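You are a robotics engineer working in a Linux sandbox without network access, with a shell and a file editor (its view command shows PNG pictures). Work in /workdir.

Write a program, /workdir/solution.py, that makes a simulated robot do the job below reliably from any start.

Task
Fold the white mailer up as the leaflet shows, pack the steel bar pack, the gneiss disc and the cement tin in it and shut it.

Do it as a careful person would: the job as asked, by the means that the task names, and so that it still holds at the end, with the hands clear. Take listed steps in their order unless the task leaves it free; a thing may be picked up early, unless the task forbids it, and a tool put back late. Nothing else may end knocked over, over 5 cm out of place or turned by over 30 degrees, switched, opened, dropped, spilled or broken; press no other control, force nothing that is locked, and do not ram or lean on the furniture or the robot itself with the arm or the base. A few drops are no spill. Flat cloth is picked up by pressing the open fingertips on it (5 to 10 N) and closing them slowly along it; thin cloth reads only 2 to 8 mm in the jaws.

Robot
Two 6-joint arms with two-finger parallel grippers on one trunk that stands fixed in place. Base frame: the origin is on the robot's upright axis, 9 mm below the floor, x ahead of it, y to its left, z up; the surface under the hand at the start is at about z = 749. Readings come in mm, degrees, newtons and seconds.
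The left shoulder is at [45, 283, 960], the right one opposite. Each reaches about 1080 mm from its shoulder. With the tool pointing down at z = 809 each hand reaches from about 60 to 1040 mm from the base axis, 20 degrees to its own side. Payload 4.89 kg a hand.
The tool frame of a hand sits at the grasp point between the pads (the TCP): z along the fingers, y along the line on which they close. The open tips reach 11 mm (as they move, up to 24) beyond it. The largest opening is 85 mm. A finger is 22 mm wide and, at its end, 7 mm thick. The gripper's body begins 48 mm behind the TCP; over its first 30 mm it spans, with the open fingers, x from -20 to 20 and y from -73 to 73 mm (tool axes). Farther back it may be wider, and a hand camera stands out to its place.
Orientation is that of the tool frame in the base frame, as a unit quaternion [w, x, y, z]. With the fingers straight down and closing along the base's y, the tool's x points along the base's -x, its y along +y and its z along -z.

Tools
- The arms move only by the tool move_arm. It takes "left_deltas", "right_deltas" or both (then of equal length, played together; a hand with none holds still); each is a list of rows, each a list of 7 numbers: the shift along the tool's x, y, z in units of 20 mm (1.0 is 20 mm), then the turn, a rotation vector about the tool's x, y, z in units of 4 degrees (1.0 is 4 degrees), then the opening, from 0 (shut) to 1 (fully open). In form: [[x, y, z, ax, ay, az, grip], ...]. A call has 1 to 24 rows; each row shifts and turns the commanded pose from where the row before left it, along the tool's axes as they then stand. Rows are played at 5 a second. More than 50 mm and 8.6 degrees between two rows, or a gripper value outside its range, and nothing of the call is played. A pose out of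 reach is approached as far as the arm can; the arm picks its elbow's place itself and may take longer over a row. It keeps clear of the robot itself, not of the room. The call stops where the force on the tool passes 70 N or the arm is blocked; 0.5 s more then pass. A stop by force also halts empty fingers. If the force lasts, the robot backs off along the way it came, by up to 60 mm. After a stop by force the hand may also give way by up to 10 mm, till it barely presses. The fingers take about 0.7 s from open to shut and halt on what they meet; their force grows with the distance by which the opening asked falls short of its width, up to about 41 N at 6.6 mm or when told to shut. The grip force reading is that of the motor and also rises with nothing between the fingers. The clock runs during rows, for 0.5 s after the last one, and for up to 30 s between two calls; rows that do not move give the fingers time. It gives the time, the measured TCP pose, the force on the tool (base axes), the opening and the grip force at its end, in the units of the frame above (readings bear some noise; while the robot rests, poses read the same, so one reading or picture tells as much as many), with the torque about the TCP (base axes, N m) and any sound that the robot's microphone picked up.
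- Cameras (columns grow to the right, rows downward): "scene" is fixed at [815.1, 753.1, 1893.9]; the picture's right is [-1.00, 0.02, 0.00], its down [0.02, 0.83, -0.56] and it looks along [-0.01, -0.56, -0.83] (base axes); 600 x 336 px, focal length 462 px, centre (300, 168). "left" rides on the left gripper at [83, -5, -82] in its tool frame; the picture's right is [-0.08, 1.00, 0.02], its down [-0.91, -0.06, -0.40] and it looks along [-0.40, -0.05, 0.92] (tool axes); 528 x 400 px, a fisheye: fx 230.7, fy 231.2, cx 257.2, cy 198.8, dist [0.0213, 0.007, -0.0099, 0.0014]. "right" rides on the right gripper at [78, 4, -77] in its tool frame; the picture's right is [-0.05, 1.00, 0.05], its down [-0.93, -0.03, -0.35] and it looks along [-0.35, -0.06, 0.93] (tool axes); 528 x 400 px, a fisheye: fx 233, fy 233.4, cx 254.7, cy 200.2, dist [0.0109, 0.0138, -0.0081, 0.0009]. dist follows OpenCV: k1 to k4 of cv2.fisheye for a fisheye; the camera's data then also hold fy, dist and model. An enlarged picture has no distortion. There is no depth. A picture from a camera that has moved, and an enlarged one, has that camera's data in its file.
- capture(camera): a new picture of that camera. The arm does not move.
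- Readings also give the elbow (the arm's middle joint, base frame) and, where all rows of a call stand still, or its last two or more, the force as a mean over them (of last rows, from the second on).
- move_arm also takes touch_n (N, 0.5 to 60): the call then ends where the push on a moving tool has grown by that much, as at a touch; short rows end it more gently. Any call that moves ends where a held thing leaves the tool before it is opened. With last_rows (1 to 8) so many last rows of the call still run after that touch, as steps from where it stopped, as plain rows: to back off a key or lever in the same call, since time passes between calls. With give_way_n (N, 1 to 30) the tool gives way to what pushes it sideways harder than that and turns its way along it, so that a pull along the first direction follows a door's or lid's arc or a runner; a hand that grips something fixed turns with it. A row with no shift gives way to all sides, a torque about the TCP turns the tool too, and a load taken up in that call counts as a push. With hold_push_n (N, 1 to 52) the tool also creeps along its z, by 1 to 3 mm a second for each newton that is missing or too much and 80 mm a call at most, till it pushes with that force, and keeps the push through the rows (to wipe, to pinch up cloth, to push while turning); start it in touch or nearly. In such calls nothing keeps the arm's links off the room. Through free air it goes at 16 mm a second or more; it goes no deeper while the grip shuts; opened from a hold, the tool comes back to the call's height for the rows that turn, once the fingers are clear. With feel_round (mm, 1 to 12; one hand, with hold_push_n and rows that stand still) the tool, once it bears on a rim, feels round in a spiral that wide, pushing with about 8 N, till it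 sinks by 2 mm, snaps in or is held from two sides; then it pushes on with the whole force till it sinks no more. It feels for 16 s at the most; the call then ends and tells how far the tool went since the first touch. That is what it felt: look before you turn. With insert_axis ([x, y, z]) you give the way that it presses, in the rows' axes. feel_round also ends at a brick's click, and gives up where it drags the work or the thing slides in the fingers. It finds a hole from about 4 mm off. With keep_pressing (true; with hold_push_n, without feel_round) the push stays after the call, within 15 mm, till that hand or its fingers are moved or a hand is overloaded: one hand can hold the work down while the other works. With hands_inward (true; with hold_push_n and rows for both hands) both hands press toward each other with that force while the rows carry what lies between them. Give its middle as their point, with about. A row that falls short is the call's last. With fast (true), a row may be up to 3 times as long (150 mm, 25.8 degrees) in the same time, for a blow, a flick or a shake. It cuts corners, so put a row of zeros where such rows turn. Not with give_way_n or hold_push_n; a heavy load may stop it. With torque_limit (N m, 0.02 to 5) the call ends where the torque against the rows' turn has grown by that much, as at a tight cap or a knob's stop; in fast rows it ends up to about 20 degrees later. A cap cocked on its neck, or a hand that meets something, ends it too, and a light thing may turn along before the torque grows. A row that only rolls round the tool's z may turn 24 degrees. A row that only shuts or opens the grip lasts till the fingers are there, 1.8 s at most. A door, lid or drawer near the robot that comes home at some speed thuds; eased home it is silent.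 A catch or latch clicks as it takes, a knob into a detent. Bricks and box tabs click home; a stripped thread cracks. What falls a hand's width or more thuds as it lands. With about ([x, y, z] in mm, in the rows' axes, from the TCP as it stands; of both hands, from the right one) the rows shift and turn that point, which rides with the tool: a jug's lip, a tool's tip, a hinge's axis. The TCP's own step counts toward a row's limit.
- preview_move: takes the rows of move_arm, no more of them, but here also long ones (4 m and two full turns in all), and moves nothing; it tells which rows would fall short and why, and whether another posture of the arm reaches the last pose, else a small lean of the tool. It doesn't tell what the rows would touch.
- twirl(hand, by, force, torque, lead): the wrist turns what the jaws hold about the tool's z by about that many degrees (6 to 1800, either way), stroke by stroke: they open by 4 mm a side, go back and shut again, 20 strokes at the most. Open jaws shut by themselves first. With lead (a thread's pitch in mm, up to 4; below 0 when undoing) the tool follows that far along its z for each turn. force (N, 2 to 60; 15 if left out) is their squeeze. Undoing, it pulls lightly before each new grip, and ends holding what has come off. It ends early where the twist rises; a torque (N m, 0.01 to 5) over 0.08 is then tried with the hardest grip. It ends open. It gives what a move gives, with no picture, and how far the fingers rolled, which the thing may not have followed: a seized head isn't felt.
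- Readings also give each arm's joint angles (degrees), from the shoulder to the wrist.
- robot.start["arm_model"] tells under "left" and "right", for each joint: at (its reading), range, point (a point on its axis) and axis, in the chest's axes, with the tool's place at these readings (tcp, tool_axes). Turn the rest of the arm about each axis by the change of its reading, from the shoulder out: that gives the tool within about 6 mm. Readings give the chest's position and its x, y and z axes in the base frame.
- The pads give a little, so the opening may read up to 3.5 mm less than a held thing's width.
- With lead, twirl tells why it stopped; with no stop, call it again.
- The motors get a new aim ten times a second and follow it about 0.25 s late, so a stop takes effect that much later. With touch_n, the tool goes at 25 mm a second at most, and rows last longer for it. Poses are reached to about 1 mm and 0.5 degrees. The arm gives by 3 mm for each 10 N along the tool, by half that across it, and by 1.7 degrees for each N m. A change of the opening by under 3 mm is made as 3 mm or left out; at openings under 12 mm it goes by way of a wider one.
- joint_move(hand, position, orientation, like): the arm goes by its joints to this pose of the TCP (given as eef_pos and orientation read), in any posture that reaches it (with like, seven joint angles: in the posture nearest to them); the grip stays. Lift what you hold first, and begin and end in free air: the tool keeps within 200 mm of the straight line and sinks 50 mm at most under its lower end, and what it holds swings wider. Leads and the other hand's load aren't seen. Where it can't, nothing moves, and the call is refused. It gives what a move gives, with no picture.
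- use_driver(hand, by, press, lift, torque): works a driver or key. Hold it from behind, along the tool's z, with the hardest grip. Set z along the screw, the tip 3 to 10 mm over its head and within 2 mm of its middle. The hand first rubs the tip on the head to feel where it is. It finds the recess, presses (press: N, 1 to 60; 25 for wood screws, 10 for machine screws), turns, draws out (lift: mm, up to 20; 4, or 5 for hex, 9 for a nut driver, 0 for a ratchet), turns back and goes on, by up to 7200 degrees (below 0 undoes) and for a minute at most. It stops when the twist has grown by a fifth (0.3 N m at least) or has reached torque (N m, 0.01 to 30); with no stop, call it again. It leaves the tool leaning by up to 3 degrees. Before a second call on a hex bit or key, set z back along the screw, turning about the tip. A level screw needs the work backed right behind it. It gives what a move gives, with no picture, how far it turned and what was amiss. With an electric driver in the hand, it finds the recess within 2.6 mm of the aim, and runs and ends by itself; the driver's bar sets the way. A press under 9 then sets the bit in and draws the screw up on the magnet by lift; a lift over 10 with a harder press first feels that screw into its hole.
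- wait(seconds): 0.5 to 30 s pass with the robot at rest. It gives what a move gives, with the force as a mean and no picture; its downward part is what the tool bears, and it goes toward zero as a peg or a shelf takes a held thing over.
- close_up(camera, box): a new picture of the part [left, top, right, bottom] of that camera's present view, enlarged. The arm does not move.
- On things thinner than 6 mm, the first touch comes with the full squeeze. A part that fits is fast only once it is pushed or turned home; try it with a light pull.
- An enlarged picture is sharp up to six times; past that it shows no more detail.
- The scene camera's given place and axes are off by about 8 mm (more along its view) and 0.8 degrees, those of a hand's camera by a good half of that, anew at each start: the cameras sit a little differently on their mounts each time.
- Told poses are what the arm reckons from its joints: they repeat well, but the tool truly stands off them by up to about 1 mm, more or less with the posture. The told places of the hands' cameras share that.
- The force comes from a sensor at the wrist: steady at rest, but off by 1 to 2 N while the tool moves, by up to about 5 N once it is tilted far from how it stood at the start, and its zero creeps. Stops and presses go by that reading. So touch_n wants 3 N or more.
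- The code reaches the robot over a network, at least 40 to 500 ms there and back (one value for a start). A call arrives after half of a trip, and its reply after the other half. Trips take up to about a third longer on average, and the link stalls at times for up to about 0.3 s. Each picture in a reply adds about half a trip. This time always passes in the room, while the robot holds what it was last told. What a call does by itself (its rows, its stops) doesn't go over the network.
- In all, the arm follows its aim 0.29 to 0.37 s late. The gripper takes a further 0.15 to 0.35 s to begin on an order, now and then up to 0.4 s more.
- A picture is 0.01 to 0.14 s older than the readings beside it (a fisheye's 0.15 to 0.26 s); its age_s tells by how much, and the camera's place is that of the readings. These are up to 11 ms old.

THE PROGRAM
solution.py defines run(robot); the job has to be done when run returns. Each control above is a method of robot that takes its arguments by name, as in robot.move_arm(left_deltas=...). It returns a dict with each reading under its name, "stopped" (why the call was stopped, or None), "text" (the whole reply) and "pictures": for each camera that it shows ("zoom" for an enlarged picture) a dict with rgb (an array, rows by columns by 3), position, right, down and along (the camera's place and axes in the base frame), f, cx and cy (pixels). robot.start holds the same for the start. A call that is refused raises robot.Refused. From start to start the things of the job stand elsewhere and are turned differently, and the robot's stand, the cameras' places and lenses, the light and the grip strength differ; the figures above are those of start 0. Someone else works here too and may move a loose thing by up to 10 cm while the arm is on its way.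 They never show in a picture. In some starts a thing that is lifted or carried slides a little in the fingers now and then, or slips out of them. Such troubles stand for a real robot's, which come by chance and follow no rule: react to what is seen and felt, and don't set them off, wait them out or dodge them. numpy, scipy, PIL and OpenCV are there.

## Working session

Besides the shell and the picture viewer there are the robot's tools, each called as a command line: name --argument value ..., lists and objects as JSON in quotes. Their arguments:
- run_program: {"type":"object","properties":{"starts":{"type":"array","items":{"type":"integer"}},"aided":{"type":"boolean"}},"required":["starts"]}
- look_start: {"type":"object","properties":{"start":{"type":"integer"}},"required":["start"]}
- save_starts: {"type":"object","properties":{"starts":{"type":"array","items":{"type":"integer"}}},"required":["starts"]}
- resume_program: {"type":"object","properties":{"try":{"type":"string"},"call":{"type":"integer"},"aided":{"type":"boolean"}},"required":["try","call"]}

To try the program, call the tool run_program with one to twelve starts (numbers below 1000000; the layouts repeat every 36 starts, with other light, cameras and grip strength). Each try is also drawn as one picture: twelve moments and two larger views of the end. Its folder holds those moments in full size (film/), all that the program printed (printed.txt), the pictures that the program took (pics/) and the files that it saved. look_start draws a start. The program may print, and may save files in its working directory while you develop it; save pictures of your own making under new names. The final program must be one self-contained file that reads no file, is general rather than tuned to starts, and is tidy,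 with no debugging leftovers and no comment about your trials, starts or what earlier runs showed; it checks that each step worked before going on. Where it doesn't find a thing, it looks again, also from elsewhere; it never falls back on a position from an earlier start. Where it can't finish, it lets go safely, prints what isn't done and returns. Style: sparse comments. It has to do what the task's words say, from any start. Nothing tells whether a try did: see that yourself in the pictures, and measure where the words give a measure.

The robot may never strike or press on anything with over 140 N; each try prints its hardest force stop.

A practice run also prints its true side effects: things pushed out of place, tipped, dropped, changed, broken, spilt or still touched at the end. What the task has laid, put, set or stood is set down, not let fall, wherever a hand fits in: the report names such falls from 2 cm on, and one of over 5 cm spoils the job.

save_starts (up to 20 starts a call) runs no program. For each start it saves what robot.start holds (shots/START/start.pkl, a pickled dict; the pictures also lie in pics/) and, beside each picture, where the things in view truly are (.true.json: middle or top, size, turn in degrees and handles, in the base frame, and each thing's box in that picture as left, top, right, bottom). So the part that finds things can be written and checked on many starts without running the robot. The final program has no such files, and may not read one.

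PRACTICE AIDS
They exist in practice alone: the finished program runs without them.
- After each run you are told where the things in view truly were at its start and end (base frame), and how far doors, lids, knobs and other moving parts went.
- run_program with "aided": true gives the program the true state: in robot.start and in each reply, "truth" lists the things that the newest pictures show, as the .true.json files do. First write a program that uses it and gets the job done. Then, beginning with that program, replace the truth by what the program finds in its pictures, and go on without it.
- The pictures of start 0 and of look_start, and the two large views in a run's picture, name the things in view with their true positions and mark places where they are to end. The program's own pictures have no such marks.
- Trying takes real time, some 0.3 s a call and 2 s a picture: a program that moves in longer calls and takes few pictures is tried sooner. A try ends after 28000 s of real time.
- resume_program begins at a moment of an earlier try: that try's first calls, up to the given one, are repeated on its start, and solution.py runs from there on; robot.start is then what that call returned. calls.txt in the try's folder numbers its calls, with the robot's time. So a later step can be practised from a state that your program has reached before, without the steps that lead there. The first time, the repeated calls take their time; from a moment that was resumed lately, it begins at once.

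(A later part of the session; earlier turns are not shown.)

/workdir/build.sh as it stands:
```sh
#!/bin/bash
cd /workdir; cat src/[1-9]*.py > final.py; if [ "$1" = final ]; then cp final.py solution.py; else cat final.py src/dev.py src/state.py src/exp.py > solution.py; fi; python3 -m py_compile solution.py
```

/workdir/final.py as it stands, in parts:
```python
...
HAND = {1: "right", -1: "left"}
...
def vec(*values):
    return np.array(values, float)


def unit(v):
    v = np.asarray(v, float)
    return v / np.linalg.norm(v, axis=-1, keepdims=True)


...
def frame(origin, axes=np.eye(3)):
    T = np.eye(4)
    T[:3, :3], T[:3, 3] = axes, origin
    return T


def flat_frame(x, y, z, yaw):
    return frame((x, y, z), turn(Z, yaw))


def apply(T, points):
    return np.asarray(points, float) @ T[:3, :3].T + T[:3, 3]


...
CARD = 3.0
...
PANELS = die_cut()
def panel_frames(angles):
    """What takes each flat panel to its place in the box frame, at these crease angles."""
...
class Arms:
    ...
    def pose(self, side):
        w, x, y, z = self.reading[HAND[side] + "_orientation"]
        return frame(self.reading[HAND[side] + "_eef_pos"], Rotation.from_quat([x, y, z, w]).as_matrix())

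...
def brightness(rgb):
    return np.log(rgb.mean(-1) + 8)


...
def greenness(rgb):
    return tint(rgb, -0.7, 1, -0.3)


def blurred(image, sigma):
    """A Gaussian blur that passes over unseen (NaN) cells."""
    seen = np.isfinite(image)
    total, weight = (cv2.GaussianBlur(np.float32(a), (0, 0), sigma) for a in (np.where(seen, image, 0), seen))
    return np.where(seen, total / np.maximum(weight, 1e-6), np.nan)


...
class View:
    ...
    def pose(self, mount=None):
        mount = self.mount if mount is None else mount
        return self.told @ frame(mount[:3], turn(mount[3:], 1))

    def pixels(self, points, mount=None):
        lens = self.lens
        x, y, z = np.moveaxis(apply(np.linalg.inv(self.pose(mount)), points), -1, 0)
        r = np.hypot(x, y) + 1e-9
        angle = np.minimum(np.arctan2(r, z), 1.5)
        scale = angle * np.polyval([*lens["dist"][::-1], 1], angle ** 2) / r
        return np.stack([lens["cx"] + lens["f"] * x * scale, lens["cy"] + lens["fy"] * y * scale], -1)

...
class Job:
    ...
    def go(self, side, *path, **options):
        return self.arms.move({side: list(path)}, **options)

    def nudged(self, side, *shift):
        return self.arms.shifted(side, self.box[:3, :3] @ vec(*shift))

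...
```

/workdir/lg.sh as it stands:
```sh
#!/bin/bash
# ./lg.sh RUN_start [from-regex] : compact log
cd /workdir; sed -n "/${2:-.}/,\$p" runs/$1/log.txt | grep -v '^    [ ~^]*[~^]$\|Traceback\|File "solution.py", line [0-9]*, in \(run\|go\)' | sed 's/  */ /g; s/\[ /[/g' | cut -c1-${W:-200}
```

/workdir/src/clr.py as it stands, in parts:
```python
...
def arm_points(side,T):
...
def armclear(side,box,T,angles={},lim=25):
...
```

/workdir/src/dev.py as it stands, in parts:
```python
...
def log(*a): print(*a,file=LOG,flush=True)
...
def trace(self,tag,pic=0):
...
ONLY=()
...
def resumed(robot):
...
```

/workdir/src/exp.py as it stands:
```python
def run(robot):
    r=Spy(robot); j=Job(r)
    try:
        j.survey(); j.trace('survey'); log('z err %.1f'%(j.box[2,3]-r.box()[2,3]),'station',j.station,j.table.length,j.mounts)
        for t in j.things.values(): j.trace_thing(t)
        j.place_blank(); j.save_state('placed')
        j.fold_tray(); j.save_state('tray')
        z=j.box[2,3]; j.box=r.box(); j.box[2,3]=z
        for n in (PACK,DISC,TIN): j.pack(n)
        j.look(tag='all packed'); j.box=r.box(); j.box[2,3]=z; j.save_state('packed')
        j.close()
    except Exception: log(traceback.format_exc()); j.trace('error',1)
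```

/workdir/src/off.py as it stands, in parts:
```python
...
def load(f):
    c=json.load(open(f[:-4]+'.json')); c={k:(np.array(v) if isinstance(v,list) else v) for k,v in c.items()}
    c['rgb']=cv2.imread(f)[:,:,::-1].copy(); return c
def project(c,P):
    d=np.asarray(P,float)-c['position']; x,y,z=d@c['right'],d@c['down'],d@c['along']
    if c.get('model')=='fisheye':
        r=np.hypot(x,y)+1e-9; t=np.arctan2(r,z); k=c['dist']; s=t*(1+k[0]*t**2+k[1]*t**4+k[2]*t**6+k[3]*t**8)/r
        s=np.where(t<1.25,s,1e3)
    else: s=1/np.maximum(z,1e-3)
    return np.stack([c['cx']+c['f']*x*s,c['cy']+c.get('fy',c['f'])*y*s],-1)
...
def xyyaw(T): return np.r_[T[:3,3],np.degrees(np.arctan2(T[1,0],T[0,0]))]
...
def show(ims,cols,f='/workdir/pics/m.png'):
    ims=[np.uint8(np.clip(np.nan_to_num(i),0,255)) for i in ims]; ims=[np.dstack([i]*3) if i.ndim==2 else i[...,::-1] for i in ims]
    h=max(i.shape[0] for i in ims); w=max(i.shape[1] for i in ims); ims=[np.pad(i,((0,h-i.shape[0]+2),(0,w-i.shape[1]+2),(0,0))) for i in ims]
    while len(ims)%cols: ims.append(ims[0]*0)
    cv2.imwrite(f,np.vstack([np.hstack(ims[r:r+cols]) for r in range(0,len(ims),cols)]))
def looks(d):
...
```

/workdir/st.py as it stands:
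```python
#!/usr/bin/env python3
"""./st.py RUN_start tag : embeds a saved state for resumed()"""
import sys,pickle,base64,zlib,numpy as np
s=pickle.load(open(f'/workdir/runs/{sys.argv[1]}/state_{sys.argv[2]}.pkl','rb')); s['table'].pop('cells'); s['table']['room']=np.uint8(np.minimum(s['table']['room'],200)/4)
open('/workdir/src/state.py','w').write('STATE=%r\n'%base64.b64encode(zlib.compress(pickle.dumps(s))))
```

View /workdir/pics/m.png

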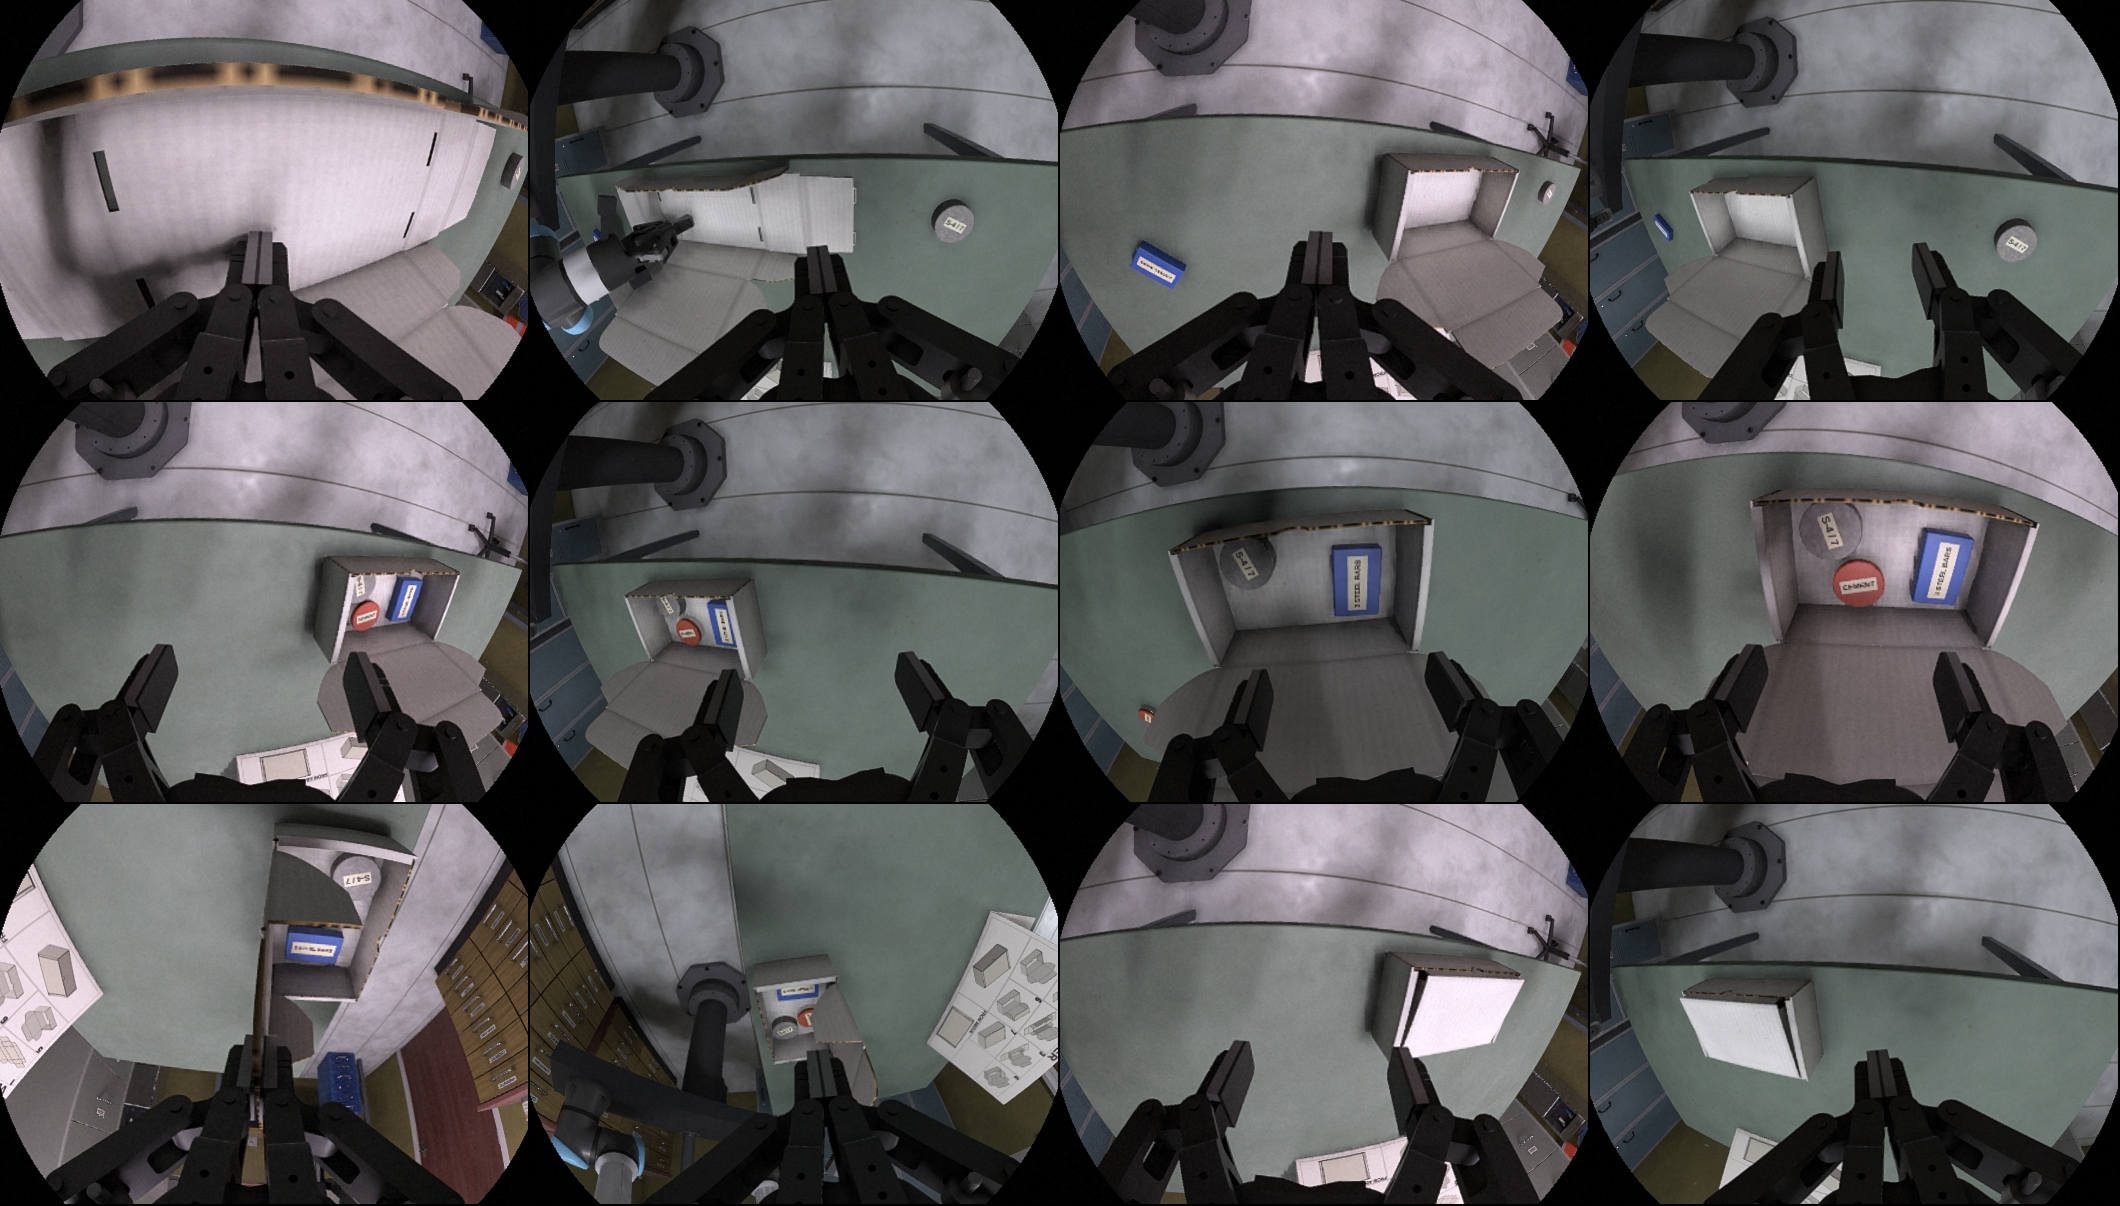

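```bash
cd /workdir && cat > src/34_shape.py <<'E'


# ---------------------------------------------------------------- the half-folded mailer

def panel_rims(spacing=6.0):
    """For each panel, points round both its faces with the direction of the rim, and a mask of its flat shape."""
    rims, masks = {}, {}
    for name, (_, _, _, outline) in PANELS.items():
        samples = []
        for a, b in zip(np.array(outline), np.roll(outline, -1, 0)):
            count = int(round(np.linalg.norm(b - a) / spacing))
            samples += [(*(a + (b - a) * (i + 0.5) / count), z, *unit(b - a), 0) for i in range(count) for z in (0, CARD)]
        rims[name] = np.reshape(samples, (-1, 2, 3))
        masks[name] = cv2.fillPoly(np.zeros((1300, 1300), np.uint8), [np.int32(np.round(np.multiply(outline, 2))) + 650], 1) > 0
    return rims, masks


RIMS, PANEL_MASKS = panel_rims()


def carried_by(name):
    """A panel and all those that hang on it."""
    return [name] + [below for child, panel in PANELS.items() if panel[0] == name for below in carried_by(child)]


def rims_in_sight(eye, angles, names):
    """The rims of these panels that no panel hides from a point in the box frame."""
    frames = panel_frames(angles)
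    rims = np.concatenate([RIMS[name] @ frames[name][:3, :3].T + [frames[name][:3, 3], 0 * Z] for name in names])
    for name, mask in PANEL_MASKS.items():
        flat = np.linalg.inv(frames[name])
        points = apply(flat, rims[:, 0])
        rays = unit(apply(flat, eye) - points)
        way = (vec(0, CARD)[:, None] - points[:, 2]) / (rays[:, 2] + 1e-9)
        at = np.int32(np.clip(2 * (points + way[..., None] * rays) + 650.5, 0, 1299))
        rims = rims[~((way > 1) & mask[at[..., 1], at[..., 0]]).any(0)]
    return rims


class Outlines:
    """The edges that some views show, to which the mailer's frame and crease angles are fitted."""

    def __init__(self, views, sharpness=0.9):
        self.views, self.slopes = views, []
        for view in views:
            layers = (blurred(brightness(view.rgb), sharpness), 3 * blurred(greenness(view.rgb), sharpness + 0.5))
            self.slopes.append(np.float32(np.stack([d for layer in layers for d in np.gradient(layer)[::-1]], -1)) * sharpness)

    def support(self, places, angles, names=PANELS):
        """For each place of the box frame, by how much edges are seen along the rims rather than missing."""
        total = np.zeros(len(places))
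        for view, slopes in zip(self.views, self.slopes):
            rims = rims_in_sight(apply(np.linalg.inv(places[len(places) // 2]), view.pose()[:3, 3]), angles, names)
            if not len(rims):
                continue
            points, ways = (rims[:, k] @ places[:, :3, :3].transpose(0, 2, 1) for k in (0, 1))
            points += places[:, None, :3, 3]
            at = view.pixels(points)
            along = unit(view.pixels(points + ways) - at + 1e-9)[..., None]
            slope = cv2.remap(slopes, np.float32(at), None, cv2.INTER_LINEAR, borderValue=(np.nan,) * 4).reshape(*at.shape, 2)
            across, beside = (np.linalg.norm(slope @ way, axis=(-1, -2)) for way in (along[..., ::-1, :] * [[1], [-1]], along))
            total += np.nansum(np.log1p(np.minimum(across / (beside + NOISE), CAP)) - BASE, -1)
        return total

    def place(self, T, angles, reach, count=2, names=PANELS):
        steps = np.linspace(-reach, reach, 2 * count + 1)
        places = np.array([T @ flat_frame(x, y, 0, yaw / 2) for x, y, yaw in itertools.product(steps, repeat=3)])
        return places[self.support(places, angles, names).argmax()]

    def angle(self, T, angles, name, low, high):
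        for step in (3, 1):
            best = max(np.arange(low, high + 0.1, step), key=lambda a: self.support(T[None], {**angles, name: a}, carried_by(name))[0])
            low, high = best - 2, best + 2
        return best


NOISE, CAP, BASE = 0.015, 12, 0.6
E
./build.sh; cat > src/fit_test.py <<'E'
import sys,time; sys.path[:0]=['/workdir/src','/workdir']
from off import *; from final import *; import final
final.log=lambda *a:None
np.set_printoptions(precision=1,suppress=True,linewidth=220)
NM={'front wall':'front','back wall':'back','lid':'lid','tuck flap':'flap'}
for s,h in HAND.items(): NM.update({h+' '+a:(b,s) for a,b in(('front ear','front ear'),('back ear','back ear'),('outer wall','outer'),('wall top','top'),('inner wall','inner'),('lid wing','wing'))})
def tangles(l): return {NM[k]:t['now'] for k,t in l['T'].items() if k in NM}
def live(l): return [NM[k] for k in l['live'] if k in NM]
def sh(n): return n if isinstance(n,str) else ''.join(w[0] for w in n[0].split())+'%+d'%n[1]
def overlay(v,T,A,k=2):
    im=cv2.resize(v.lens['rgb'],None,fx=k,fy=k,interpolation=cv2.INTER_CUBIC); r=rims_in_sight(apply(np.linalg.inv(T),v.pose()[:3,3]),A,PANELS)
    P=(v.pixels(apply(T,r[:,0]))+.5)*k-.5
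    for p in P: cv2.circle(im,tuple(np.int32(np.round(p))),1,(255,0,0),-1)
    a=np.maximum(np.int32(P.min(0))-20,0); b=np.int32(P.max(0))+20
    return im[a[1]:b[1],a[0]:b[0]]
E
cat > /tmp/a.py <<'E'
import sys; sys.path[:0]=['/workdir/src']
from fit_test import *
FREE={'back':['back'],'front':['front','back'],'ears':['front','back']+[(n,s) for n in('front ear','back ear') for s in HAND],'left':['back','front',('outer',-1)],'tray':['lid',('outer',1)],'all packed':['lid'],'shut':['lid'],'wing r':[('wing',1)],'wing l':[('wing',1),('wing',-1)],'flap':['flap'],'sprung':['lid','flap']}
ims=[]
for d in ('037_start1','037_start14','037_start29'):
  for l in looks(d):
    if l['tag'] not in FREE: continue
    t0=time.time(); A=tangles(l); O=Outlines(l['V']); T=l['true']@flat_frame(3,-2,0,1)
    for r in(4,2,1): T=O.place(T,A,r)
    t1=time.time()
    print(d[4:],l['tag'],xyyaw(np.linalg.inv(l['true'])@T)[[0,1,3]],'%.0f'%O.support(T[None],A)[0],*['%s %.0f/%.0f'%(sh(n),O.angle(T,A,n,-10,115),A.get(n,0)) for n in FREE[l['tag']]],'%.1f %.1f'%(t1-t0,time.time()-t1))
    if d=='037_start1' and l['tag'] in('ears','tray'): ims+=[overlay(v,T,A) for v in l['V']]
show(ims,3)
E
python3 /tmp/a.py
```

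```text
start1 back [-1.5 -1.1 -0.7] 780 back 83/83 0.2 0.2
start1 front [ 2.5  0.5 -0. ] 426 front 88/86 back 82/82 0.2 0.3
start1 ears [ 2.   0.5 -0. ] 898 front 81/80 back 75/74 fe+1 -11/-11 fe-1 91/93 be+1 -4/-8 be-1 90/92 0.2 0.7
start1 ears [ 1.5 -0.  -0. ] 881 front 79/78 back 73/72 fe+1 93/92 fe-1 91/93 be+1 95/90 be-1 91/92 0.2 0.6
start1 left [ 1.   0.5 -0.2] 935 back 89/89 front 89/88 o-1 90/90 0.2 0.4
start1 tray [ 1.  -0.5 -0.5] 924 lid 1/1 o+1 90/90 0.1 0.3
start1 all packed [ 1.  -0.5 -0.7] 920 lid 0/-0 0.1 0.1
start1 wing r [ 1.   0.5 -0.5] 719 w+1 103/102 0.1 0.1
start1 wing l [-1.5 -1.1 -0.2] 749 w+1 101/102 w-1 103/102 0.1 0.2
start1 flap [ 0.5 -0.5  0.3] 508 flap 49/49 0.1 0.1
start1 sprung [ 0.5 -0.5  0. ] 475 lid 49/49 flap 49/49 0.1 0.2
start1 shut [-0. -0. -0.] 1171 lid 82/82 0.1 0.1
start14 back [ 1.  -1.   0.2] 524 back 83/82 0.2 0.2
start14 front [ 2.5 -0.   0.2] 364 front 85/85 back 81/81 0.2 0.3
start14 ears [3.  0.5 0.2] 778 front 79/78 back 77/76 fe+1 -10/-10 fe-1 91/93 be+1 -5/-7 be-1 88/90 0.2 0.6
start14 ears [ 1.  -0.   0.2] 794 front 78/77 back 73/72 fe+1 90/90 fe-1 92/93 be+1 91/89 be-1 91/90 0.2 0.6
start14 left [ 0.5 -0.5  0.3] 796 back 89/89 front 90/88 o-1 90/90 0.2 0.4
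start14 tray [ 0.5 -0.5  0.3] 793 lid 1/1 o+1 88/90 0.1 0.3
start14 all packed [ 1.5 -1.   0.5] 792 lid 1/1 0.1 0.1
start14 wing r [ 1.5 -0.   0. ] 714 w+1 103/101 0.1 0.1
start14 wing l [-0.   0.4  0. ] 785 w+1 102/101 w-1 21/102 0.1 0.2
start14 flap [ 1.  -0.   0.3] 526 flap 48/49 0.1 0.1
start14 sprung [ 0.5 -0.   0.3] 487 lid 49/48 flap 49/49 0.1 0.2
start14 shut [ 1.5  0.5 -0.2] 1110 lid 81/81 0.1 0.1
start29 back [ 2.   0.5 -0.5] 641 back 82/82 0.2 0.2
start29 front [ 2.   1.  -0.3] 403 front 84/84 back 81/80 0.2 0.3
start29 ears [ 1.5  0.5 -0.3] 784 front 78/78 back 76/75 fe+1 95/93 fe-1 -7/-8 be+1 94/90 be-1 -1/-5 0.2 0.6
start29 ears [ 1.   0.5 -0.3] 807 front 78/77 back 73/73 fe+1 95/93 fe-1 90/91 be+1 93/90 be-1 88/91 0.2 0.6
start29 left [ 2.  -0.  -0.5] 810 back 90/89 front 89/88 o-1 89/90 0.1 0.4
start29 tray [ 1.  -0.  -0.8] 818 lid 1/1 o+1 89/90 0.1 0.3
```

View /workdir/pics/m.png

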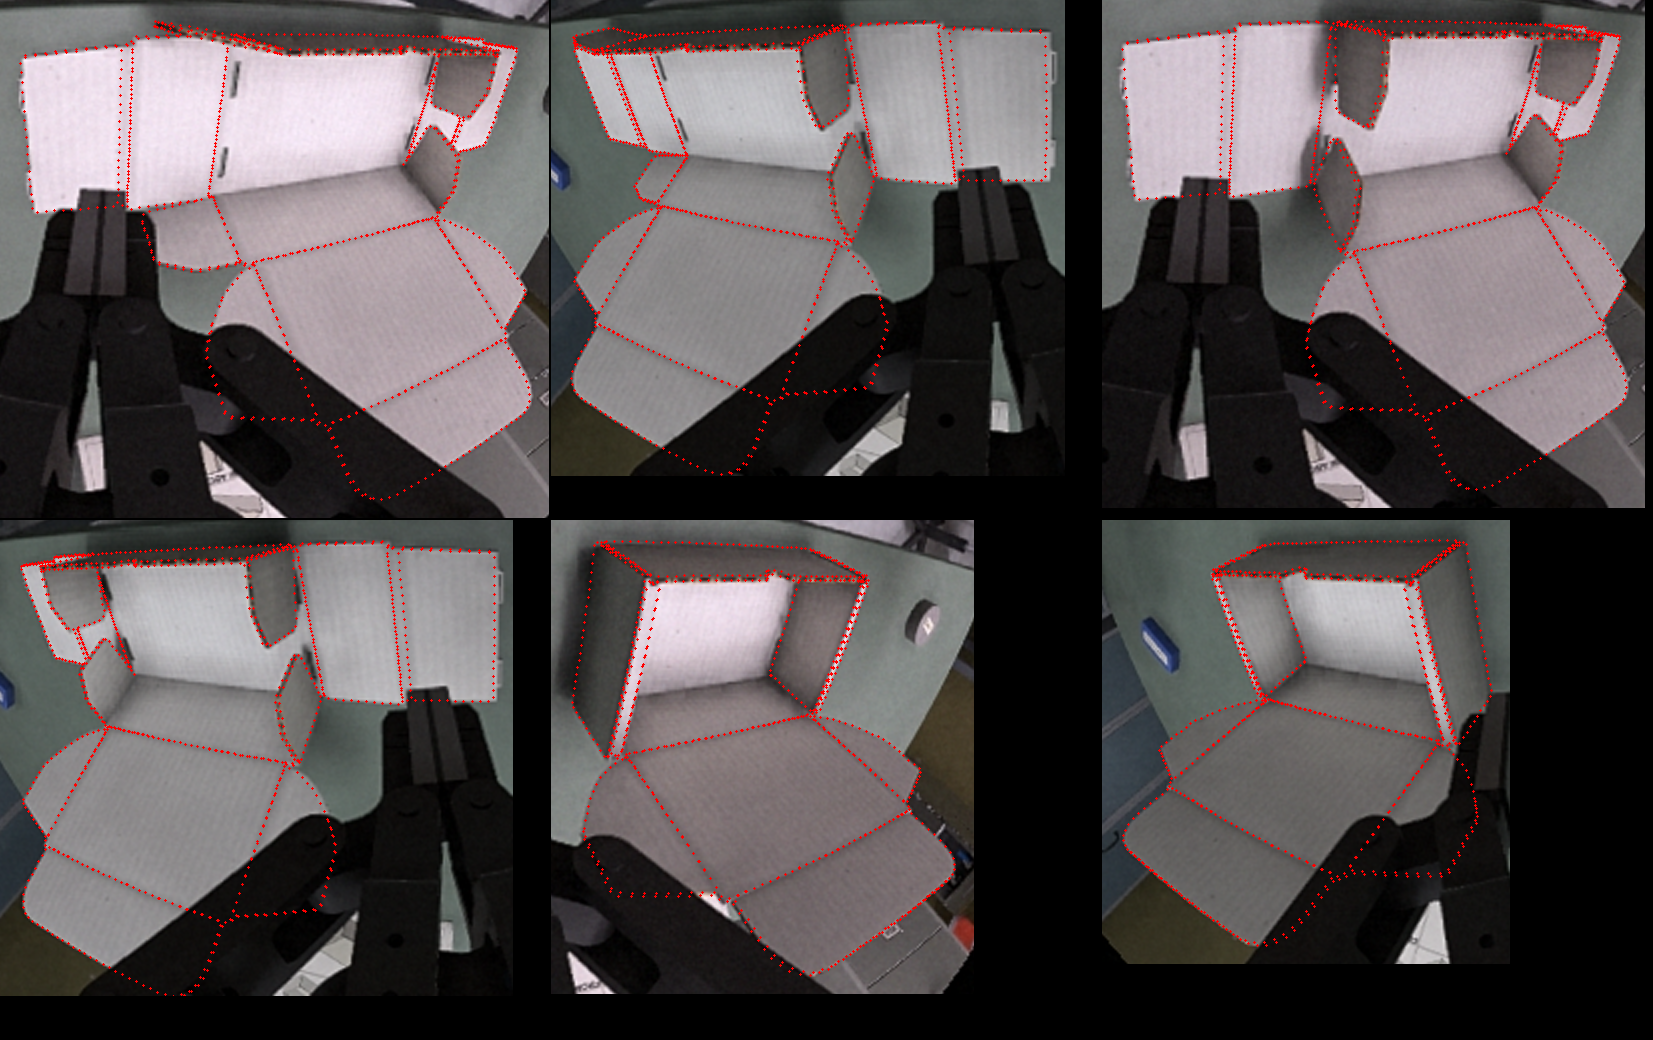

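```bash
cd /workdir; ./st.py 037_start1 tray && cat > src/exp.py <<'E'
def run(robot):
    r,j=resumed(robot); a=j.arms; global ONLY; ONLY=('lid','back wall','tuck')
    def probe(name,poses):
        for k,T in enumerate(poses):
            try: j.go(1,T,speed=60)
            except Failed as e: log('F',e)
            hit='leant' in a.reading['text']
            j.trace(name+str(k),hit); log('   ',a.reading['right_joint angles'])
            if hit:
                r.capture(camera='left'); pickle.dump((j.box,a.pose(1),a.reading['right_joint angles']),open(name+'.pkl','wb')); break
    try:
        j.go(-1,j.at((-330,20,250),(-60,0),180),opening=85)
        j.go(1,j.at((68,-10,100),(-15,-15)),opening=0)
        probe('a',[j.at((68,4,z),(-15,-15)) for z in (40,32,26,20,14,9)]+[j.at((x,4,9),(np.interp(x,(-20,70),(18,-16)),-15)) for x in (50,30,10,0,-10,-19)])
        j.go(1,j.nudged(1,0,0,50)); j.go(1,j.at((34,28,50),(0,-15)))
        probe('b',[j.at((x,28,6),(0,-15)) for x in (34,28,22,16,10,4,-2,-8,-14)])
        j.go(1,j.nudged(1,0,0,50)); j.go(1,j.at((34,0,50),(0,-15)))
        probe('c',[j.at((x,-14,6),(0,-15)) for x in (34,28,22,16,10,4,-2,-8,-14)])
        j.go(1,j.nudged(1,0,0,90))
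    except Exception: log(traceback.format_exc()); j.trace('error',1)
E
./build.sh
```

```text
(no output)
```

resume_program --try "037_start1" --call 196 --aided true

```text
start 1: the program ran to its end; ended at 394 s after 3 calls; force stops 0; side effects: none; picture: runs/038_start1/film.png
truly, at the start (base frame, mm): white mailer middle [706.0, 129.0, 745.0], turned -124.0 degrees; steel bar pack middle [457.0, -246.0, 752.0], turned -174.0 degrees; white mailer inside top [710.0, 127.0, 746.0], turned -124.0 degrees; gneiss disc middle [957.0, 282.0, 753.0], turned 22.0 degrees; cement tin middle [787.0, -160.0, 753.0], turned 102.0 degrees; white mailer front wall middle [630.0, 182.0, 745.0], turned to 0.0 degrees (shut 90.0, open 0.0); white mailer left front ear middle [703.0, 286.0, 745.0], turned to -0.0 degrees (shut 90.0, open 0.0); white mailer right front ear middle [559.0, 76.0, 745.0], turned to -0.0 degrees (shut 90.0, open 0.0); white mailer right inner wall middle [591.0, -39.0, 745.0], turned to 0.0 degrees (shut 90.0, open 0.0); white mailer left outer wall middle [783.0, 241.0, 745.0], turned to 0.0 degrees (shut 90.0, open 0.0); white mailer right wall top middle [610.0, -11.0, 745.0], turned to 0.0 degrees (shut 90.0, open 0.0); white mailer right outer wall middle [630.0, 18.0, 745.0], turned to 0.0 degrees (shut 90.0, open 0.0); white mailer left wall top middle [802.0, 270.0, 745.0], turned to 0.0 degrees (shut 90.0, open 0.0); white mailer right back ear middle [710.0, -28.0, 745.0], turned to 0.0 degrees (shut 90.0, open 0.0); white mailer left inner wall middle [822.0, 298.0, 745.0], turned to 0.0 degrees (shut 90.0, open 0.0); white mailer right lid wing middle [794.0, -71.0, 745.0], turned to 0.0 degrees (shut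 90.0, open 0.0)
truly, at the end (base frame, mm): white mailer middle [680.0, 127.0, 745.0], turned -131.0 degrees; steel bar pack middle [457.0, -246.0, 752.0], turned -174.0 degrees; white mailer inside top [683.0, 124.0, 746.0], turned -131.0 degrees; gneiss disc middle [934.0, 395.0, 753.0], turned 22.0 degrees; cement tin middle [628.0, -326.0, 753.0], turned 102.0 degrees; white mailer right lid wing middle [650.0, -1.0, 869.0], turned to 0.0 degrees (shut 90.0, open 0.0); white mailer right wall top middle [613.0, 51.0, 808.0], turned to 85.4 degrees (shut 90.0, open 0.0); white mailer right front ear middle [588.0, 74.0, 775.0], turned to 89.5 degrees (shut 90.0, open 0.0); white mailer right outer wall middle [611.0, 49.0, 777.0], turned to 89.6 degrees (shut 90.0, open 0.0); white mailer left lid wing middle [802.0, 173.0, 869.0], turned to 0.0 degrees (shut 90.0, open 0.0); white mailer right inner wall middle [616.0, 54.0, 777.0], turned to 94.0 degrees (shut 90.0, open 0.0); white mailer right back ear middle [639.0, 29.0, 775.0], turned to 89.5 degrees (shut 90.0, open 0.0); white mailer left wall top middle [746.0, 202.0, 808.0], turned to 80.9 degrees (shut 90.0, open 0.0); white mailer left outer wall middle [748.0, 205.0, 777.0], turned to 89.6 degrees (shut 90.0, open 0.0); white mailer tuck flap middle [725.0, 87.0, 956.0], turned to 1.4 degrees (shut 90.0, open 0.0); white mailer left front ear middle [720.0, 224.0, 775.0], turned to 89.6 degrees (shut 90.0, open 0.0)
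truly, parts that move: white mailer front wall turns from 90 (shut) to 0 (open) degrees: 0 at the start, -4.1 to 145.8 on the way, 90.2 at the end; white mailer left front ear turns from 90 (shut) to 0 (open) degrees: -0 at the start, -26.2 to 161.4 on the way, 89.6 at the end; white mailer right front ear turns from 90 (shut) to 0 (open) degrees: -0 at the start, -26.2 to 158.5 on the way, 89.5 at the end; white mailer right inner wall turns from 90 (shut) to 0 (open) degrees: 0 at the start, 0 to 119.3 on the way, 94 at the end; white mailer left outer wall turns from 90 (shut) to 0 (open) degrees: 0 at the start, 0 to 90.5 on the way, 89.6 at the end; white mailer right wall top turns from 90 (shut) to 0 (open) degrees: 0 at the start, 0 to 99.5 on the way, 85.4 at the end; white mailer right outer wall turns from 90 (shut) to 0 (open) degrees: 0 at the start, 0 to 90.5 on the way, 89.6 at the end; white mailer left wall top turns from 90 (shut) to 0 (open) degrees: 0 at the start, 0 to 98.8 on the way, 80.9 at the end
```

```bash
cd /workdir && ./lg.sh 038_start1
```

```text
 !! room left -15
 j.go(-1,j.at((-330,20,250),(-60,0),180),opening=85)
 return self.arms.move({side: list(path)}, **options)
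 File "solution.py", line 268, in move
 raise Failed("a hand did not get where it was sent")
<run_path>.Failed: a hand did not get where it was sent

 3 392.9 error l[-278 -31 210] e94 w85 F[-1 0 1] r[219 -69 171] e0 w0 F[0 0 0] box [-2 0 0 0] tf=1
```

```bash
cd /workdir && sed -i 's/j.at((-330,20,250),(-60,0),180)/j.at((-200,-20,230),(-40,-25))/' src/exp.py && ./build.sh
```

```text
(no output)
```

resume_program --try "037_start1" --call 196 --aided true

```text
start 1: the program ran to its end; ended at 434 s after 33 calls; force stops 0; side effects: none; picture: runs/039_start1/film.png
truly, at the start (base frame, mm): white mailer middle [706.0, 129.0, 745.0], turned -124.0 degrees; steel bar pack middle [457.0, -246.0, 752.0], turned -174.0 degrees; white mailer inside top [710.0, 127.0, 746.0], turned -124.0 degrees; gneiss disc middle [957.0, 282.0, 753.0], turned 22.0 degrees; cement tin middle [787.0, -160.0, 753.0], turned 102.0 degrees; white mailer front wall middle [630.0, 182.0, 745.0], turned to 0.0 degrees (shut 90.0, open 0.0); white mailer left front ear middle [703.0, 286.0, 745.0], turned to -0.0 degrees (shut 90.0, open 0.0); white mailer right front ear middle [559.0, 76.0, 745.0], turned to -0.0 degrees (shut 90.0, open 0.0); white mailer right inner wall middle [591.0, -39.0, 745.0], turned to 0.0 degrees (shut 90.0, open 0.0); white mailer left outer wall middle [783.0, 241.0, 745.0], turned to 0.0 degrees (shut 90.0, open 0.0); white mailer right wall top middle [610.0, -11.0, 745.0], turned to 0.0 degrees (shut 90.0, open 0.0); white mailer right outer wall middle [630.0, 18.0, 745.0], turned to 0.0 degrees (shut 90.0, open 0.0); white mailer left wall top middle [802.0, 270.0, 745.0], turned to 0.0 degrees (shut 90.0, open 0.0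); white mailer right back ear middle [710.0, -28.0, 745.0], turned to 0.0 degrees (shut 90.0, open 0.0); white mailer left inner wall middle [822.0, 298.0, 745.0], turned to 0.0 degrees (shut 90.0, open 0.0); white mailer right lid wing middle [794.0, -71.0, 745.0], turned to 0.0 degrees (shut 90.0, open 0.0)
truly, at the end (base frame, mm): white mailer middle [690.0, 133.0, 745.0], turned -128.0 degrees; steel bar pack middle [457.0, -246.0, 752.0], turned -174.0 degrees; white mailer inside top [693.0, 130.0, 746.0], turned -128.0 degrees; gneiss disc middle [934.0, 395.0, 753.0], turned 22.0 degrees; cement tin middle [628.0, -326.0, 753.0], turned 102.0 degrees; white mailer lid middle [738.0, 94.0, 868.0], turned to 0.3 degrees (shut 90.0, open 0.0); white mailer front wall middle [641.0, 171.0, 776.0], turned to 90.2 degrees (shut 90.0, open 0.0); white mailer left wall top middle [752.0, 211.0, 808.0], turned to 80.9 degrees (shut 90.0, open 0.0); white mailer right wall top middle [627.0, 54.0, 808.0], turned to 85.4 degrees (shut 90.0, open 0.0); white mailer back wall middle [738.0, 94.0, 777.0], turned to 89.5 degrees (shut 90.0, open 0.0); white mailer tuck flap middle [738.0, 94.0, 956.0], turned to 1.2 degrees (shut 90.0, open 0.0); white mailer left inner wall middle [749.0, 208.0, 778.0], turned to 98.4 degrees (shut 90.0, open 0.0); white mailer right inner wall middle [630.0, 57.0, 777.0], turned to 94.0 degrees (shut 90.0, open 0.0); white mailer left outer wall middle [754.0, 214.0, 777.0], turned to 89.6 degrees (shut 90.0, open 0.0); white mailer right outer wall middle [625.0, 51.0, 777.0], turned to 89.6 degrees (shut 90.0, open 0.0); white mailer left lid wing middle [810.0, 185.0, 869.0], turned to 0.0 degrees (shut 90.0, open 0.0)
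truly, parts that move: white mailer front wall turns from 90 (shut) to 0 (open) degrees: 0 at the start, 0 to 90.2 on the way, 90.2 at the end; white mailer left front ear turns from 90 (shut) to 0 (open) degrees: -0 at the start, -0 to -0 on the way, -0 at the end; white mailer right front ear turns from 90 (shut) to 0 (open) degrees: -0 at the start, -0 to -0 on the way, -0 at the end; white mailer right inner wall turns from 90 (shut) to 0 (open) degrees: 0 at the start, 0 to 94 on the way, 94 at the end; white mailer left outer wall turns from 90 (shut) to 0 (open) degrees: 0 at the start, 0 to 89.6 on the way, 89.6 at the end; white mailer right wall top turns from 90 (shut) to 0 (open) degrees: 0 at the start, 0 to 85.4 on the way, 85.4 at the end; white mailer right outer wall turns from 90 (shut) to 0 (open) degrees: 0 at the start, 0 to 89.6 on the way, 89.6 at the end; white mailer left wall top turns from 90 (shut) to 0 (open) degrees: 0 at the start, 0 to 80.9 on the way, 80.9 at the end
```

```bash
cd /workdir && ./lg.sh 039_start1 | grep -v '^ \[' | sed 's/l\[[^r]*//'
```

```text
 4 398.4 a0 r[69 3 41] e1 w0 F[0 1 0] box [-2 0 0 0] bw=89 l=1 tf=1
 5 399.6 a1 r[69 4 32] e1 w0 F[0 1 0] box [-2 0 0 0] bw=89 l=1
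 6 400.8 a2 r[69 4 27] e2 w0 F[0 1 0] box [-2 0 0 0] bw=89 l=1
 7 402.1 a3 r[69 4 21] e1 w0 F[0 1 0] box [-2 0 0 0] bw=89 l=1
 8 403.3 a4 r[69 3 15] e1 w0 F[-1 0 0] box [-2 0 0 0] bw=89 l=1
 >> 9 the right forearm leant on something, up to 10 N
 10 404.6 a5 r[69 4 12] e3 w0 F[0 1 0] box [-2 0 0 0] bw=89 l=1
 >> 12 the right forearm leant on something, up to 9 N
 14 410.3 b0 r[35 28 7] e1 w0 F[0 0 0] box [-3 0 0 0] bw=89
 15 411.6 b1 r[29 28 7] e2 w0 F[0 0 0] box [-3 0 0 0] bw=89
 16 412.8 b2 r[23 28 7] e1 w0 F[0 0 0] box [-3 0 0 0] bw=89
 17 414.0 b3 r[17 28 7] e2 w0 F[0 1 0] box [-3 0 0 0] bw=89
 18 415.2 b4 r[12 28 7] e2 w0 F[0 1 0] box [-6 1 1 0] bw=89
 >> 19 the right forearm leant on something, up to 5 N
 20 416.4 b5 r[6 28 6] e2 w0 F[1 1 1] box [-11 2 2 0] bw=90 l=1
 24 422.1 c0 r[35 -14 7] e1 w0 F[0 1 0] box [-12 3 2 0] bw=90 l=1
 25 423.4 c1 r[29 -14 7] e1 w0 F[0 1 0] box [-12 3 2 0] bw=90 l=1
 26 424.6 c2 r[23 -14 7] e2 w0 F[0 1 0] box [-12 3 2 0] bw=90 l=1
 27 425.8 c3 r[17 -14 6] e1 w0 F[0 0 1] box [-12 3 2 0] bw=90 l=1
 28 427.1 c4 r[11 -14 6] e1 w0 F[0 0 0] box [-12 3 2 0] bw=90 l=1
 29 428.3 c5 r[5 -14 6] e1 w0 F[0 1 0] box [-12 3 2 0] bw=90 l=1
 30 429.5 c6 r[-1 -14 7] e2 w0 F[0 1 0] box [-12 3 2 0] bw=90 l=1
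 31 430.7 c7 r[-7 -14 7] e2 w0 F[0 1 0] box [-12 3 2 0] bw=90 l=1
 32 431.9 c8 r[-12 -14 7] e2 w0 F[0 0 0] box [-13 4 3 0] bw=90
```

```bash
cd /workdir && ls runs/039_start1/pics | grep png; cat > /tmp/a.py <<'E'
import sys; sys.path[:0]=['/workdir/src']
from mock import *
ims=[]
fs=sorted(glob.glob('runs/039_start1/pics/*left.png'))[-2:]
for n,f in zip('ab',fs):
    B,H,q=pickle.load(open(f'runs/039_start1/{n}.pkl','rb')); c=load(f); im=cv2.resize(c['rgb'],None,fx=2,fy=2)
    print(n,clr.armclear(1,B,np.linalg.inv(B)@H,clr.TRAY,45))
    for k,(a,b,r) in clr.arm_points(1,H).items():
        print('  ',k,apply(np.linalg.inv(B),[a,b]).ravel(),r)
        for p in project(c,np.linspace(a,b,20)): cv2.circle(im,tuple(np.int32(np.clip(p*2,-9999,9999))),2,(255,0,0),-1)
    ims.append(im)
show(ims,2)
E
python3 /tmp/a.py
```

```text
237_zoom.png
238_scene.png
247_zoom.png
248_left.png
258_zoom.png
259_left.png
a w1/flap 25, fore/flap 28
   w3 [ -4. -68. 279.  26. -38. 167.] 40
   w2 [115. -90. 284.   1. -63. 260.] 40
   w1 [135.  82. 280.  96. -85. 280.] 42
   fore [470. -42. 450. 125.  38. 280.] 40
   elbow [ 467.  -54.  450.  437. -181.  450.] 58
   upper [ 786. -250.  216.  440. -169.  450.] 52
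b w3/lid 34, w3/flap 36, w1/lid 42, w1/flap 14, fore/lid 44, fore/flap 17
   w3 [  5. -45. 283.   5. -14. 167.] 40
   w2 [121. -71. 255.   5. -40. 263.] 40
   w1 [146. 101. 257. 102. -65. 257.] 42
   fore [468. -31. 443. 134.  57. 257.] 40
   elbow [ 465.  -43.  443.  431. -169.  443.] 58
   upper [ 782. -249.  216.  435. -157.  443.] 52
```

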